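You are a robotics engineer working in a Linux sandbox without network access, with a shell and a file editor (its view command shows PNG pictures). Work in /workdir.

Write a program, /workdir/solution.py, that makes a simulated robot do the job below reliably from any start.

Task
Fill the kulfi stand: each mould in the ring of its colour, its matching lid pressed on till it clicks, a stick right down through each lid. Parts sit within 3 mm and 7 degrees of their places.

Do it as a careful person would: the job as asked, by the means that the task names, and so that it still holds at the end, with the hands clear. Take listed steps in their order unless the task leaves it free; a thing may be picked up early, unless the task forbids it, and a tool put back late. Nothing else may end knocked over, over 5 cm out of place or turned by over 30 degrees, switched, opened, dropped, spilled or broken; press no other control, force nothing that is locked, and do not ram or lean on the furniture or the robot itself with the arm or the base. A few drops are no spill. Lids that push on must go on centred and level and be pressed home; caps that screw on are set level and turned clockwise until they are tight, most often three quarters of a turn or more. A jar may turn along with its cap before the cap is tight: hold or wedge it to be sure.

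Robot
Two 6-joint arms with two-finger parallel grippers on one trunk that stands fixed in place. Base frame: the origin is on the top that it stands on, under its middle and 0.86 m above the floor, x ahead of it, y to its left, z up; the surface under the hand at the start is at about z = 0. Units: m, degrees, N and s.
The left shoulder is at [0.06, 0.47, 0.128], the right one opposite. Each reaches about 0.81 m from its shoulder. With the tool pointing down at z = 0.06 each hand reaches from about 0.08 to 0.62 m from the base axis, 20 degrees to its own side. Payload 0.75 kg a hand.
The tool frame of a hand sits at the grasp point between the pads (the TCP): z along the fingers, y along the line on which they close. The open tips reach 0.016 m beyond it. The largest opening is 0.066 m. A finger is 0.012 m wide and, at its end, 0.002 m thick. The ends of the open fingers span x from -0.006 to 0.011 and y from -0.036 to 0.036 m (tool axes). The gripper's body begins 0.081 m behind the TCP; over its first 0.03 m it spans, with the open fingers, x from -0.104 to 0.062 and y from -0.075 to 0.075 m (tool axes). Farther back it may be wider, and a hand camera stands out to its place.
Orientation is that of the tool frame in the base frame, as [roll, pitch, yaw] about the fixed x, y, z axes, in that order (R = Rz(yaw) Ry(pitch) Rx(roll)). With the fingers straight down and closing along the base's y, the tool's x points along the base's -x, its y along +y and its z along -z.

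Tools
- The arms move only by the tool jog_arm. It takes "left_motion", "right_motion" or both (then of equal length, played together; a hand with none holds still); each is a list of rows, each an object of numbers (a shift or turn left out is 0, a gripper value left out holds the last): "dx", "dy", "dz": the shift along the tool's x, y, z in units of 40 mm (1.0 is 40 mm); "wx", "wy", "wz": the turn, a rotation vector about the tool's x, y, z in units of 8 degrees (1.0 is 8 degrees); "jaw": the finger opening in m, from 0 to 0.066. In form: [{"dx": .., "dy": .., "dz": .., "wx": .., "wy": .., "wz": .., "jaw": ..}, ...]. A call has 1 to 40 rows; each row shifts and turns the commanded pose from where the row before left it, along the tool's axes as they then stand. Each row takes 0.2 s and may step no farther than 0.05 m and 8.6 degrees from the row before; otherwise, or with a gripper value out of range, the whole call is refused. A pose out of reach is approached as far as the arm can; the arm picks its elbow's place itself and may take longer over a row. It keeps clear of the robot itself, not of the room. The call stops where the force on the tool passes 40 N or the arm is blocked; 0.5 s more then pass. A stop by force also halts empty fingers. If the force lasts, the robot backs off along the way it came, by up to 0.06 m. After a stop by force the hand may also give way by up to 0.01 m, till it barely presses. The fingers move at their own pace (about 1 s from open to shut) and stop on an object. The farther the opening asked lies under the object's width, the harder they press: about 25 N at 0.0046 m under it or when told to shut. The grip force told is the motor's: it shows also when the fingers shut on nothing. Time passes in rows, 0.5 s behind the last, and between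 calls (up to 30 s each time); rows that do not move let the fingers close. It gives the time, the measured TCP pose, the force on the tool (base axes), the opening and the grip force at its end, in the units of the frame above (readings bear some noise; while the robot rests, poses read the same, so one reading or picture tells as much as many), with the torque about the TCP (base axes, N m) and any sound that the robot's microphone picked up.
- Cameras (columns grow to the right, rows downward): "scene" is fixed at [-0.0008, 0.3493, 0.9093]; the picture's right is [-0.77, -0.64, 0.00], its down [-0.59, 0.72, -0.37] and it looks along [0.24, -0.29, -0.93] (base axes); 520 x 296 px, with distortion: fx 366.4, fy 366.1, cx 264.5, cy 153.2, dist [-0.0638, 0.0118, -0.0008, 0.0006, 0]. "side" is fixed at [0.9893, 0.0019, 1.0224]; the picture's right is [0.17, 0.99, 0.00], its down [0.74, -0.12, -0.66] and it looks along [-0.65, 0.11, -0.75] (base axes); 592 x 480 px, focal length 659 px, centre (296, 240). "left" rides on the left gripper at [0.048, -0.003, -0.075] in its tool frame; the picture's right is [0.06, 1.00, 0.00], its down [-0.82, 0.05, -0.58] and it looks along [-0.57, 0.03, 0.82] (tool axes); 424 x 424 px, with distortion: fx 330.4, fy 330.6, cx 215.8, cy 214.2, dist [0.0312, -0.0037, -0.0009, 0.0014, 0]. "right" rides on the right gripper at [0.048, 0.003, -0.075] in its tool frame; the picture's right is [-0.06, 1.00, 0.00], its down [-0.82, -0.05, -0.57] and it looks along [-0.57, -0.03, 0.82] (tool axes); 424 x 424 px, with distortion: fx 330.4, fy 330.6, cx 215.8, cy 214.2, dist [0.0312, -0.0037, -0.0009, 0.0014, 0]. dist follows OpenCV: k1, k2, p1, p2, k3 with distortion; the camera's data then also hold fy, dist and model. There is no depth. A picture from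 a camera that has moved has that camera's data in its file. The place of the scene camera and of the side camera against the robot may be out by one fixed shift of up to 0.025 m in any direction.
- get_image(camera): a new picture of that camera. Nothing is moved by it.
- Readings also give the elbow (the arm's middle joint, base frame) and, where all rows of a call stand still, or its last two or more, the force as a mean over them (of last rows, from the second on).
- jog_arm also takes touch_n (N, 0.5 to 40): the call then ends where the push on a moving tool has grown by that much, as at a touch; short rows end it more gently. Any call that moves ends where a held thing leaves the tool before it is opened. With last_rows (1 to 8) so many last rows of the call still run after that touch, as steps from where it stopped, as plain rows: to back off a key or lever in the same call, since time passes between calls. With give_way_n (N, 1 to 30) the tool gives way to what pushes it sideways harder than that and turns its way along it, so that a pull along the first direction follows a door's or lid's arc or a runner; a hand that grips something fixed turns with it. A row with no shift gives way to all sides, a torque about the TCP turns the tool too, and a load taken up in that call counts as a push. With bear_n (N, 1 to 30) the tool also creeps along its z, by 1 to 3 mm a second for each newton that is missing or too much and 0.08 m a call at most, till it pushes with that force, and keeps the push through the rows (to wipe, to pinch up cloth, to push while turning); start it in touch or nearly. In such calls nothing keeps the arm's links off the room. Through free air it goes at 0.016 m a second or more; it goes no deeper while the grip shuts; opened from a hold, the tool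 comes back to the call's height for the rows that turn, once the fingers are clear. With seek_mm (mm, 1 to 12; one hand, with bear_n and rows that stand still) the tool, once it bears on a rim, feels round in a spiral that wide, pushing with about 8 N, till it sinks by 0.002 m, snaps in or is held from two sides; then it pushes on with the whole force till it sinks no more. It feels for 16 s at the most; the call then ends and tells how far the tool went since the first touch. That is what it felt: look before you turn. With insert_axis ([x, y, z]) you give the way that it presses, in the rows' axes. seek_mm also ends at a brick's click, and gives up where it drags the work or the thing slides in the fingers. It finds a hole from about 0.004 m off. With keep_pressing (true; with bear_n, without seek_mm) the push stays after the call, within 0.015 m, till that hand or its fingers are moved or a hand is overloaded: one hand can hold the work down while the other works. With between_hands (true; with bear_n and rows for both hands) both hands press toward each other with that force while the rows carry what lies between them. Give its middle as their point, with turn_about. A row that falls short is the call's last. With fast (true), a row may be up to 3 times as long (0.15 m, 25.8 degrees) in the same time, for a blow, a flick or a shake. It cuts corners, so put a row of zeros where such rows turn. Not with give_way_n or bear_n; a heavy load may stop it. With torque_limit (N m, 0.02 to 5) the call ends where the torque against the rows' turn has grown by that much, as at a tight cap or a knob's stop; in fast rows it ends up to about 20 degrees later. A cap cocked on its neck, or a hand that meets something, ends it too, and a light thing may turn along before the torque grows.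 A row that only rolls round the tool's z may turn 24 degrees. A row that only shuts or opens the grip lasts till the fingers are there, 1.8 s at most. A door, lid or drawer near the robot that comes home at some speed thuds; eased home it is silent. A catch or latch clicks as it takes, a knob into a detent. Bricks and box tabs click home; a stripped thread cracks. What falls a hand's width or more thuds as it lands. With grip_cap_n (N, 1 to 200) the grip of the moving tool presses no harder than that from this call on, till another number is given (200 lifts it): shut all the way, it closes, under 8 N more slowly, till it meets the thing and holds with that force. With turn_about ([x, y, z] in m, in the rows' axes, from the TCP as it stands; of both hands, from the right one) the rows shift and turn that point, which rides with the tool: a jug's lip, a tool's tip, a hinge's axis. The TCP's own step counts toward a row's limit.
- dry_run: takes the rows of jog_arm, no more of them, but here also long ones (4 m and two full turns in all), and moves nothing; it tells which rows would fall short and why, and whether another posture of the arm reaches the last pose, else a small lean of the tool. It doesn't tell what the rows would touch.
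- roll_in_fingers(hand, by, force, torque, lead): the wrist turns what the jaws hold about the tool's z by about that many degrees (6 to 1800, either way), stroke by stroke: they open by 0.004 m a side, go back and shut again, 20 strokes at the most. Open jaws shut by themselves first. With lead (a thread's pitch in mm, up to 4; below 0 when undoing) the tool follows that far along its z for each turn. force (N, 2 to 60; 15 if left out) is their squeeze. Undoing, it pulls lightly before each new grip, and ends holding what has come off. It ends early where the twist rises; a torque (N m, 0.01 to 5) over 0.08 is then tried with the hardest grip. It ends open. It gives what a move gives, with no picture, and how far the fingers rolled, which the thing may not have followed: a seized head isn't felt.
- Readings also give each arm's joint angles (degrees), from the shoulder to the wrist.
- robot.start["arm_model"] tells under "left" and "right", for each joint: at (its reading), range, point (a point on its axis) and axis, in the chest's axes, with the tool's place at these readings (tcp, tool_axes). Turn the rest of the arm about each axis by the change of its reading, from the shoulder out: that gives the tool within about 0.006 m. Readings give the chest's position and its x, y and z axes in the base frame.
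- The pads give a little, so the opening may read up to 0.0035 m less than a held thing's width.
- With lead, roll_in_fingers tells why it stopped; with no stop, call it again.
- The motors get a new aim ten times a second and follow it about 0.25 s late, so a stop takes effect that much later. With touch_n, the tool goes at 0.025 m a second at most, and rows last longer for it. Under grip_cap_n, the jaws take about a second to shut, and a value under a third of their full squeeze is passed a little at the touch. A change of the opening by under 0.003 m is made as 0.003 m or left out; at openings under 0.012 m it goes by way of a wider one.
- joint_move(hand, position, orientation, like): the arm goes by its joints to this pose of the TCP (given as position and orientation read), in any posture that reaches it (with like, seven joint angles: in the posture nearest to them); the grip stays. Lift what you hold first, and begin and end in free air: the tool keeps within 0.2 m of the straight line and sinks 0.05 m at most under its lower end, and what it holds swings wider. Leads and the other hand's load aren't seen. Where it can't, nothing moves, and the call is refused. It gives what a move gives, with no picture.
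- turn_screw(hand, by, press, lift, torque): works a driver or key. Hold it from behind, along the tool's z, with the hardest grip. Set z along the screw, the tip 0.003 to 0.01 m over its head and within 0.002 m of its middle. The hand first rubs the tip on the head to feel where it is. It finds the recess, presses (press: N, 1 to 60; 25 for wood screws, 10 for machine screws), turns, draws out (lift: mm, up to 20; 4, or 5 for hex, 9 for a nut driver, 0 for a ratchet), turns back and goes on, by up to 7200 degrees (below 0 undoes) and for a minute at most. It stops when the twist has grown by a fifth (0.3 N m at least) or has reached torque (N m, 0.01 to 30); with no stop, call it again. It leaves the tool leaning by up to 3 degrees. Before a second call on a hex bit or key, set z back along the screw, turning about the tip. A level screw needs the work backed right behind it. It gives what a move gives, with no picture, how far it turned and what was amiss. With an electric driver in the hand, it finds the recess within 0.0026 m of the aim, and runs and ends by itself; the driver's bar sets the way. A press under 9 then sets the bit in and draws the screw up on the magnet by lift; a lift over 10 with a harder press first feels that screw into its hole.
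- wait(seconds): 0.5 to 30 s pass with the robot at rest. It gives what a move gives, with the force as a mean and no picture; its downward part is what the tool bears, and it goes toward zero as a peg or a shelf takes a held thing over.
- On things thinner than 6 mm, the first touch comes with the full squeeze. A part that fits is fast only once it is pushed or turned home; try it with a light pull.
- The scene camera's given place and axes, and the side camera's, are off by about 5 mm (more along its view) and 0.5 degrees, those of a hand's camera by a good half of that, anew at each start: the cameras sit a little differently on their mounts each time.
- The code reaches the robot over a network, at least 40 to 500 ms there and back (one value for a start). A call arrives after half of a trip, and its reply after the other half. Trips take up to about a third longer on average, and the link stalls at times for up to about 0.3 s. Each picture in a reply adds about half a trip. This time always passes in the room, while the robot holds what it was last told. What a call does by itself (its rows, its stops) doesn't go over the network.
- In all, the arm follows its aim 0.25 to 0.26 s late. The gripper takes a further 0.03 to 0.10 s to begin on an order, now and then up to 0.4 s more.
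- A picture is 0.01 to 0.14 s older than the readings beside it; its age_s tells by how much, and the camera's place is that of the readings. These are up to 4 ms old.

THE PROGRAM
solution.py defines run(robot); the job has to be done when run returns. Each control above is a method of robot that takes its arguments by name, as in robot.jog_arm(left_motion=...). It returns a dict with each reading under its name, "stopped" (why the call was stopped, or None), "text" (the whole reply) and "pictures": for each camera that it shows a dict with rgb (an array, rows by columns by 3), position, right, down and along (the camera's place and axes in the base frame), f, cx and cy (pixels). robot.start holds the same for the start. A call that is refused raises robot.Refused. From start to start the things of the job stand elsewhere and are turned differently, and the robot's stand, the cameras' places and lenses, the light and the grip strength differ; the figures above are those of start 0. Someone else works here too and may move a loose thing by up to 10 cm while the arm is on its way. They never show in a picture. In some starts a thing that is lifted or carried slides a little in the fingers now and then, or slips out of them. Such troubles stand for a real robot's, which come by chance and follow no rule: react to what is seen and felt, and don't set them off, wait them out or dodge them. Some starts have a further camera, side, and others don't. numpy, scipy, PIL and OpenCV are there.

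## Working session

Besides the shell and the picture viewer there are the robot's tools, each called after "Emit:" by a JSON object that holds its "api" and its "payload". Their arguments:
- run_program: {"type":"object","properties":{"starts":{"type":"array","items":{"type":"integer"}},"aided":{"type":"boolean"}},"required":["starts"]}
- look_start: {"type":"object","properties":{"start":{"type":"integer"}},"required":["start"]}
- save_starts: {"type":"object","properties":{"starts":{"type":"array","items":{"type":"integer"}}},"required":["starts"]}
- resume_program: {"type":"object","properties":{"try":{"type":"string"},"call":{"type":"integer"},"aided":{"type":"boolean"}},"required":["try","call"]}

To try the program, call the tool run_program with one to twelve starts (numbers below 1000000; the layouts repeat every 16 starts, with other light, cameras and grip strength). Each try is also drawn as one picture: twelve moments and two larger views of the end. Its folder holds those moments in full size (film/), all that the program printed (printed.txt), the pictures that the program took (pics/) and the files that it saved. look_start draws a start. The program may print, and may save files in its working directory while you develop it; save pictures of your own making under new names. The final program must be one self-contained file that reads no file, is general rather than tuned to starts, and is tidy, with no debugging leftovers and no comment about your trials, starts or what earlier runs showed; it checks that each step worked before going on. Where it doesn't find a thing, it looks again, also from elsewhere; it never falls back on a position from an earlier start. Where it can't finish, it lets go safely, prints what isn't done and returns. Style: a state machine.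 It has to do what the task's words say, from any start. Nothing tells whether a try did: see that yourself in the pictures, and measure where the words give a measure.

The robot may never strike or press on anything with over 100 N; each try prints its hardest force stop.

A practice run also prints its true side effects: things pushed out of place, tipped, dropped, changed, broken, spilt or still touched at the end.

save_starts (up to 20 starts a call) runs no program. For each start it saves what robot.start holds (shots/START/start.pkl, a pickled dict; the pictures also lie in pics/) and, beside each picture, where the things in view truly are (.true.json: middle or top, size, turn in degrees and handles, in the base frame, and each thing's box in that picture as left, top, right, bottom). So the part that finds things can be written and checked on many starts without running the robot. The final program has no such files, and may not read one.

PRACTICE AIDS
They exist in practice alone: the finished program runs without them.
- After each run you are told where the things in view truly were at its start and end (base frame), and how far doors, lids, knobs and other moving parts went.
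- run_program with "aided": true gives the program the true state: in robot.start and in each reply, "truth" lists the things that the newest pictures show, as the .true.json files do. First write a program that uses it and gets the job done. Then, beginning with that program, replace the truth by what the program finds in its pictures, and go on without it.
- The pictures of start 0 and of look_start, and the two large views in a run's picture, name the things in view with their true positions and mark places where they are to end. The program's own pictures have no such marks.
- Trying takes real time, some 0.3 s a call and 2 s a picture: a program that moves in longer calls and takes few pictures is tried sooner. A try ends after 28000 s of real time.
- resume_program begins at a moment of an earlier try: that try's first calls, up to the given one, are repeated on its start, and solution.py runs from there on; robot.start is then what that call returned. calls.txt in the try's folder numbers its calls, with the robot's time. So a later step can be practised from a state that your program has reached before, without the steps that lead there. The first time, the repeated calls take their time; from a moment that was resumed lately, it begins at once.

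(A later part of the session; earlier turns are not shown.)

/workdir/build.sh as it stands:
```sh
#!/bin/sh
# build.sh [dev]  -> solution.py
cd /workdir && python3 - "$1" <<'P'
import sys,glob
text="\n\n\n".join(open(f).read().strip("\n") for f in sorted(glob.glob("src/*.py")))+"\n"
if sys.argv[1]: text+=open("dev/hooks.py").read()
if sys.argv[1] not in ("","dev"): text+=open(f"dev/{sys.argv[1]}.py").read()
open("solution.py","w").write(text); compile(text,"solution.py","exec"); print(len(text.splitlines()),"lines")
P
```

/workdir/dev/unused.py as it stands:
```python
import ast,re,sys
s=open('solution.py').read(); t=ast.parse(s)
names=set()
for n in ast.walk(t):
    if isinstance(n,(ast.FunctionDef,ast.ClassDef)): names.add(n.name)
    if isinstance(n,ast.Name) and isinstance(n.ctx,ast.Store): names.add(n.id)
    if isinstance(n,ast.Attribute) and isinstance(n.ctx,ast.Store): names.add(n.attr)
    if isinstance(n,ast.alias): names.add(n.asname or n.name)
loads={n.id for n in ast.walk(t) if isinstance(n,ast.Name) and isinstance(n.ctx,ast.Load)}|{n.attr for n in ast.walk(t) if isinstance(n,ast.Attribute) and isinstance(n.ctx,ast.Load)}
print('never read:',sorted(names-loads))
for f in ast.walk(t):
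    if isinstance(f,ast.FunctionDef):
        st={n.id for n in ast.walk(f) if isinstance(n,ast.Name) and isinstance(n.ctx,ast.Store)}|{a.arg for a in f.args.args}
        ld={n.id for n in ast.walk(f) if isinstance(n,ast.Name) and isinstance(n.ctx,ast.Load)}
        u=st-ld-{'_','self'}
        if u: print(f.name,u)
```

```bash
cd /workdir && for r in 036_start57203 036_start3014; do echo == $r; sed -n '/APPROACH (.lid/,$p' runs/$r/log.txt | grep -E "INJECT|!!!|lowered|APPROACH|SURVEY|SET_DOWN|loose (stick|yellow lid)|seated" | cut -c1-170; done
```

```text
== 036_start57203
140  235 APPROACH ('lid', 'red') 1
146  249     lowered: miss [ 0.5 -0.6  0.8] F [0.6 0.5 3.7]
153  260 SET_DOWN ('lid', 'red') 1
154  262     lowered: miss [-0.3 -0.1  2.1] F [-0.2  0.5  3.7]
169  285 APPROACH ('lid', 'yellow') 1
175  298     lowered: miss [-0.3  0.5  0.4] F [-3.8  3.6  1.3]
176  300 INJECT refuge
179  308 SET_DOWN ('lid', 'yellow') 1
180  311     lowered: miss [0.5 0.3 0.4] F [0.6 0.2 2.4]
183  314 SURVEY ('lid', 'yellow') 1
209  366   loose yellow lid mid [207.2  93.1  22. ] ax [ 1.4  1.4 57.3] | err [-0.5 -0.2  2. ] tilt 2/0
209  366   loose stick mid [396.3 -38.4  60.4] ax [ 0.2  0.2 57.3] | err [ 1.9 -1.8 -1.6] tilt 0/1
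209  366   loose stick mid [335.8 -34.7  60.4] ax [ 0.2  0.2 57.3] | err [ 1.4 -0.7 -1.6] tilt 0/1
209  366   loose stick mid [275.5 -33.3  60.6] ax [ 0.1  0.1 57.3] | err [ 1.1 -0.8 -1.4] tilt 0/1
209  366   loose stick mid [215.3 -31.5  60.7] ax [-0.1  0.1 57.3] | err [ 0.9 -0.6 -1.3] tilt 0/1
209  366   seated rm:0.5/+0.6/0 bm:0.0/+0.1/1 gm:1.0/+0.4/1 ym:0.6/+0.4/0 rl:0.9/+1.3/1 cpu 10.6
209  366 APPROACH ('lid', 'yellow') 2
215  386     lowered: miss [0.3 0.2 0.3] F [ 0.  -0.7  9.2]
222  398 SET_DOWN ('lid', 'yellow') 2
223  400     lowered: miss [ 0.4 -0.1  1.9] F [ 0.8 -0.6  6. ]
238  421 APPROACH ('lid', 'green') 1
244  431     lowered: miss [ 0.4 -0.1  1.6] F [-0.6  0.2  3.4]
251  450 SET_DOWN ('lid', 'green') 1
252  452     lowered: miss [-0.   0.2  0.8] F [ 1.3 -0.2  3.8]
265  472 APPROACH ('lid', 'blue') 1
272  489     lowered: miss [1.1 0.3 1. ] F [-2.2  0.9  1.4]
280  511 SET_DOWN ('lid', 'blue') 1
281  513     lowered: miss [-0.2  0.3  0.9] F [ 0.  -2.   6.6]
296  537 APPROACH ('stick', 'red') 1
302  553     lowered: miss [-0.   0.2 -0.5] F [-3.4  4.1  0.5]
303  555 INJECT refuge
307  569 SET_DOWN ('stick', 'red') 1
308  572     lowered: miss [-0.  -0.7  0.5] F [-1.  -2.2  4.8]
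311  576 SURVEY ('stick', 'red') 1
337  628   loose stick mid [208.7 192.4  14.4] ax [-40.6 -40.3   3.6] | err [-0.6  0.1  1.4] tilt 86/87
337  628   loose stick mid [335.6 -34.8  60.4] ax [ 0.1  0.  57.3] | err [ 1.2 -0.8 -1.6] tilt 0/1
337  628   loose stick mid [275.4 -34.   60.3] ax [ 0.  -0.  57.3] | err [ 1.  -1.6 -1.7] tilt 0/1
337  628   loose stick mid [215.2 -31.8  61. ] ax [-0.   0.1 57.3] | err [ 0.8 -1.  -1. ] tilt 0/1
337  628   seated rm:0.5/+0.6/0 bm:0.0/+0.1/1 gm:1.0/+0.4/1 ym:0.6/+0.4/0 bl:1.4/+0.2/0 gl:1.4/+0.7/1 yl:1.4/+0.7/0 rl:1.0/+1.4/0 cpu 8.3
337  628 APPROACH ('stick', 'red') 2
343  648     lowered: miss [-1.1 -0.1 -0.9] F [-0.3 -0.6  1.5]
353  666     lowered: miss [ 0.1  0.4 -0.2] F [ 1.  -0.1  1.8]
354  666 SET_DOWN ('stick', 'red') 2
355  671     lowered: miss [ 1.1 -0.7  2.7] F [-1.4  1.9  8.4]
360  677 APPROACH ('stick', 'yellow') 1
366  691     lowered: miss [ 1.1 -0.1 -0.2] F [ 0.3 -0.6  1.8]
374  706     lowered: miss [-0.2  0.1  0.2] F [1.  0.  1.6]
375  706 SET_DOWN ('stick', 'yellow') 1
376  711     lowered: miss [ 0.  -0.   1.4] F [0.2 0.3 6. ]
381  717 APPROACH ('stick', 'green') 1
387  729     lowered: miss [0.6 0.1 0.3] F [ 1.6 -0.6  3.3]
388  731 INJECT refuge
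394  746 SET_DOWN ('stick', 'green') 1
395  752     lowered: miss [ 0.3  0.2 -0.1] F [1.2 0.2 1.4]
398  755 SURVEY ('stick', 'green') 1
424  808   loose stick mid [209.  192.6  14.3] ax [-40.6 -40.3   2.6] | err [-0.3  0.3  1.3] tilt 87/87
424  808   loose stick mid [219.7 292.6  15.1] ax [-40.8 -40.1   3.3] | err [-0.2  0.5  2.1] tilt 87/87
424  808   seated rm:0.5/+0.6/0 bm:0.0/+0.1/1 gm:1.0/+0.4/1 ym:0.6/+0.4/0 yl:1.6/+0.7/0 rl:1.5/+1.4/0 bl:1.6/-0.4/0 gl:1.4/+0.4/0 ys:2.0/+0.6/1 rs:0.6/+1.2/0 cpu 7.9
424  808 APPROACH ('stick', 'green') 2
430  827     lowered: miss [-0.8  0.1 -0.2] F [ 0.5 -1.7  1.2]
439  850     lowered: miss [-0.2 -0.3 -0.3] F [ 0.  -1.4  1.5]
440  850 SET_DOWN ('stick', 'green') 2
441  855     lowered: miss [-0.3 -0.   1.3] F [0.3 0.1 5.9]
446  863 APPROACH ('stick', 'blue') 1
453  883     lowered: miss [ 0.7 -0.5 -0.4] F [-0.1 -1.8  2.5]
462  908     lowered: miss [ 0.2 -0.9 -1.7] F [-0.4 -1.9  1.3]
463  908 SET_DOWN ('stick', 'blue') 1
464  913     lowered: miss [ 0.5 -0.3  2.1] F [-0.6 -2.7  9.1]
469  920 SURVEY ('stick', 'blue') 1
496  979   seated rm:0.5/+0.6/0 bm:0.0/+0.1/1 gm:1.0/+0.4/1 ym:0.6/+0.4/0 yl:1.6/+0.7/0 rl:1.5/+1.4/0 bl:1.6/-0.4/0 gl:1.3/+0.4/0 bs:1.6/+0.5/1 gs:1.1/-0.0/1 ys:1.8/+0.3/
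497  991 !!! The stand is filled.
== 036_start3014
125  200 APPROACH ('lid', 'red') 1
131  212     lowered: miss [-0.7  0.3  0.8] F [0.8 0.1 2.2]
142  227 SET_DOWN ('lid', 'red') 1
143  228     lowered: miss [ 0.5 -0.4  2.2] F [ 0.6 -0.4  8. ]
157  247 APPROACH ('lid', 'yellow') 1
163  259     lowered: miss [-0.7 -0.1  0.2] F [-0.6  0.7  1.7]
164  261 INJECT refuge
167  269 SET_DOWN ('lid', 'yellow') 1
168  272     lowered: miss [-0.7 -1.1  0.6] F [ 0.2 -0.8  1.7]
171  276 SURVEY ('lid', 'yellow') 1
198  328   loose yellow lid mid [218.3 145.1  20.7] ax [ 1.1  0.2 57.3] | err [-0.2 -0.1  0.7] tilt 1/0
198  328   loose stick mid [348.5 -29.3  60.9] ax [ 0.2  0.2 57.3] | err [ 0.8 -0.2 -1.1] tilt 0/1
198  328   loose stick mid [409.5 -31.   60.2] ax [ 0.2  0.2 57.3] | err [ 1.8 -1.2 -1.8] tilt 0/1
198  328   loose stick mid [288.3 -28.8  60.8] ax [ 0.2  0.1 57.3] | err [ 0.6 -0.3 -1.2] tilt 0/1
198  328   loose stick mid [228.1 -28.1  60.7] ax [ 0.1  0.1 57.3] | err [ 0.4 -0.2 -1.3] tilt 0/1
198  328   seated rm:0.2/+0.9/0 bm:0.8/+0.3/1 gm:1.3/+0.5/1 ym:0.8/+0.5/1 rl:0.7/+1.2/0 cpu 13.8
198  328 APPROACH ('lid', 'yellow') 2
204  350     lowered: miss [-0.3  0.  -0.4] F [-0.5 -0.9  1.3]
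211  360 SET_DOWN ('lid', 'yellow') 2
212  362     lowered: miss [ 0.6 -0.5  2.2] F [-0.4 -0.9  2.5]
227  381 APPROACH ('lid', 'green') 1
233  390     lowered: miss [-0.4  0.1  1. ] F [0.1 0.7 1.8]
240  406 SET_DOWN ('lid', 'green') 1
241  407     lowered: miss [ 0.9 -1.1  1.5] F [-0.6  0.   7. ]
256  428 APPROACH ('lid', 'blue') 1
262  439     lowered: miss [-0.5 -0.3 -0.1] F [-0.2  0.2  2.4]
273  456 SET_DOWN ('lid', 'blue') 1
274  458     lowered: miss [0.1 0.2 1.7] F [-1.   2.5 -0.4]
287  476 APPROACH ('stick', 'red') 1
293  489     lowered: miss [-0.1 -1.1  0.4] F [-3.9  3.9  0.1]
294  491 INJECT refuge
298  505 SET_DOWN ('stick', 'red') 1
299  507     lowered: miss [ 0.1 -0.5 -1. ] F [ 0.2 -0.1  1.7]
302  510 SURVEY ('stick', 'red') 1
328  558   loose stick mid [219.2 194.3  14.3] ax [-40.  -40.9   2.8] | err [0.2 0.2 1.3] tilt 87/87
328  558   loose stick mid [288.1 -29.9  60.3] ax [-0.1 -0.  57.3] | err [ 0.4 -1.3 -1.7] tilt 0/1
328  558   loose stick mid [348.4 -30.4  60.3] ax [ 0.   0.  57.3] | err [ 0.7 -1.3 -1.7] tilt 0/1
328  558   loose stick mid [228.3 -27.9  61.2] ax [-0.   0.1 57.3] | err [ 0.5  0.  -0.8] tilt 0/1
328  558   seated rm:0.2/+0.9/0 bm:0.8/+0.3/1 gm:1.3/+0.5/1 ym:0.8/+0.5/1 bl:1.0/+1.1/0 gl:0.6/+0.8/1 yl:1.3/+0.6/0 rl:1.0/+1.2/0 cpu 8.5
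328  558 APPROACH ('stick', 'red') 2
334  577     lowered: miss [-0.4  1.6 -3.1] F [-1.8  3.1  0. ]
342  592     lowered: miss [-0.5  0.7  0. ] F [-0.3 -0.8  1.3]
343  592 SET_DOWN ('stick', 'red') 2
344  596     lowered: miss [ 1.  -0.9  2.1] F [-1.1  1.7  7.7]
349  602 APPROACH ('stick', 'yellow') 1
355  613     lowered: miss [ 0.1  0.1 -1.3] F [ 0.7 -0.8  2.4]
363  627     lowered: miss [ 0.1 -0.3 -0.2] F [1.  0.3 1.6]
364  627 SET_DOWN ('stick', 'yellow') 1
365  632     lowered: miss [-0.5 -0.9  1.4] F [-0.6  1.6  5.6]
370  638 APPROACH ('stick', 'green') 1
376  648     lowered: miss [-0.7 -0.3 -0.5] F [-0.2 -0.8  1.5]
377  650 INJECT refuge
381  664 SET_DOWN ('stick', 'green') 1
382  668     lowered: miss [-1.5 -2.  -0.8] F [-0.3  1.8  2.5]
385  672 SURVEY ('stick', 'green') 1
411  720   loose stick mid [219.4 194.6  14.4] ax [-40.  -40.9   3.1] | err [0.4 0.4 1.4] tilt 87/87
411  720   loose stick mid [224.2 297.2  14.5] ax [-41.1 -39.8   3.3] | err [0.2 0.1 1.5] tilt 87/87
411  720   seated rm:0.2/+0.9/0 bm:0.8/+0.3/1 gm:1.3/+0.5/1 ym:0.8/+0.5/1 yl:1.4/+0.6/0 rl:1.0/+1.2/0 bl:1.0/+0.8/0 gl:0.6/+0.8/1 ys:1.2/+0.7/1 rs:0.8/+0.8/0 cpu 7.7
411  720 APPROACH ('stick', 'green') 2
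417  737     lowered: miss [ 0.2 -0.9  0.1] F [-0.2 -0.8  2.7]
426  758     lowered: miss [-0.5  0.1 -0.7] F [ 0.  -0.8  0.6]
427  758 SET_DOWN ('stick', 'green') 2
428  763     lowered: miss [-0.1  0.5  1.3] F [-0.6  0.1  4.6]
433  770 APPROACH ('stick', 'blue') 1
440  789     lowered: miss [-0.1 -0.4  0.9] F [ 0.2 -0.9  2.4]
449  813     lowered: miss [-0.3  0.9 -1.1] F [-0.7 -0.3  1. ]
450  813 SET_DOWN ('stick', 'blue') 1
451  818     lowered: miss [-0.1  0.8 -2.3] F [-0.3  1.2  2.1]
456  825 SURVEY ('stick', 'blue') 1
483  878   seated rm:0.2/+0.9/0 bm:0.8/+0.3/1 gm:1.3/+0.5/1 ym:0.8/+0.5/1 yl:1.4/+0.6/0 rl:1.0/+1.2/0 bl:0.9/+0.8/0 gl:0.9/+0.8/1 bs:1.0/+1.3/0 gs:0.6/+0.2/1 ys:1.2/+0.7/
484  889 !!! The stand is filled.
```

```bash
cd /workdir && ./build.sh && python3 dev/unused.py; awk 'length>120' solution.py; grep -n -i -E "trial|earlier|practice|debug|todo|truth|open\(|import " solution.py; python3 -m pyflakes solution.py 2>/dev/null; diff <(cat /tmp/final_033.py) solution.py; rm -rf src_037; cp -r src src_037; md5sum solution.py; cp solution.py /tmp/final_037.py
```

```text
1649 lines
never read: ['_', '__init__', '__matmul__']
7:from collections import Counter
8:from contextlib import suppress
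9:from dataclasses import dataclass, replace
10:from enum import Enum, auto
11:from itertools import product
13:import cv2
14:import numpy as np
15:from scipy.ndimage import map_coordinates
16:from scipy.optimize import least_squares
17:from scipy.spatial.transform import Rotation
85c85,86
<     return from_rotvec(normal / max(np.linalg.norm(normal), 1e-12) * np.radians(angle_between(a, b)))
---
>     normal = unit(normal) if np.linalg.norm(normal) > 1e-9 else frame_about(a)[:, 1]
>     return from_rotvec(normal * np.radians(angle_between(a, b)))
934c935
<             "stick": Handling((0.096,), 0.036, 22, (0.009, 0.016), 0.055)}
---
>             "stick": Handling((0.099,), 0.036, 22, (0.009, 0.016), 0.055)}
1093c1094,1095
<         ways = [way for way in attitudes(part.kind, part.colour) if way.tilt < 135][::2 if part.kind == "stick" else 1]
---
>         ways = [way for way in attitudes(part.kind, part.colour) if way.tilt < 135]
>         ways = ways[2::2] if part.kind == "stick" else ways
1098,1103c1100,1108
<         """The spot on which a held part is most easily left. A stick is stood on its point only as a last resort."""
<         def cost(spot):
<             return self.release(held, spot, HOVER)[0] + (1 if spot.tilt > 45 else 30 * (spot.kind == "stick"))
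< 
<         spot = min(self.spots(held), key=cost, default=None)
<         if spot is None or cost(spot) == np.inf:
---
>         """The spot on which a held part is most easily left and taken anew. At need, a stick is let go aslant."""
>         options = []
>         for spot in self.spots(held):
>             anew = min(20, *(self.grip(spot, lean)[0] for lean in (0, -60, 60))) + (spot.tilt > 45)
>             for slant in (0, 20, 40) if held.kind == "stick" else (0,):
>                 left = spot.turned(spot.foot, from_rotvec(-np.radians(slant) * frame_about(spot.axis)[:, 1]))
>                 options.append((self.release(held, left, HOVER)[0] + anew + slant / 2, left))
>         cost, spot = min(options, key=lambda pair: pair[0], default=(np.inf, None))
>         if cost == np.inf:
1184c1189,1190
< MOST_TRIES, MOST_FUMBLES = 9, 4     # how often a step is taken up, and how often it may fail with one grip
---
> SETTING = {"mould": (9, 0.005), "lid": (9, 0.006), "stick": (16, 0.012)}   # the push, and how far short it may end
> MOST_TRIES, MOST_FUMBLES = 9, 6     # how often a step is taken up, and how often it may fail with one grip
1443c1449,1450
<         if hand.lower(self.grip, 9) > 0.003:
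---
>         hand.lower(self.grip, 9)
>         if (self.grip.p - hand.pose.p) @ self.grip.R[:, 2] > 0.0065:
1530a1538
>         force, shortfall = SETTING[kind]
1533c1541
<         elif hand.lower(self.release.shifted(-0.001 * (kind == "stick") * UP), 16 if kind == "stick" else 9) > 0.005:
---
>         elif hand.lower(self.release.shifted(-0.001 * (kind == "stick") * UP), force) > shortfall:
7ea0fa2b6d628f6886d08041e54e77e8  solution.py
```

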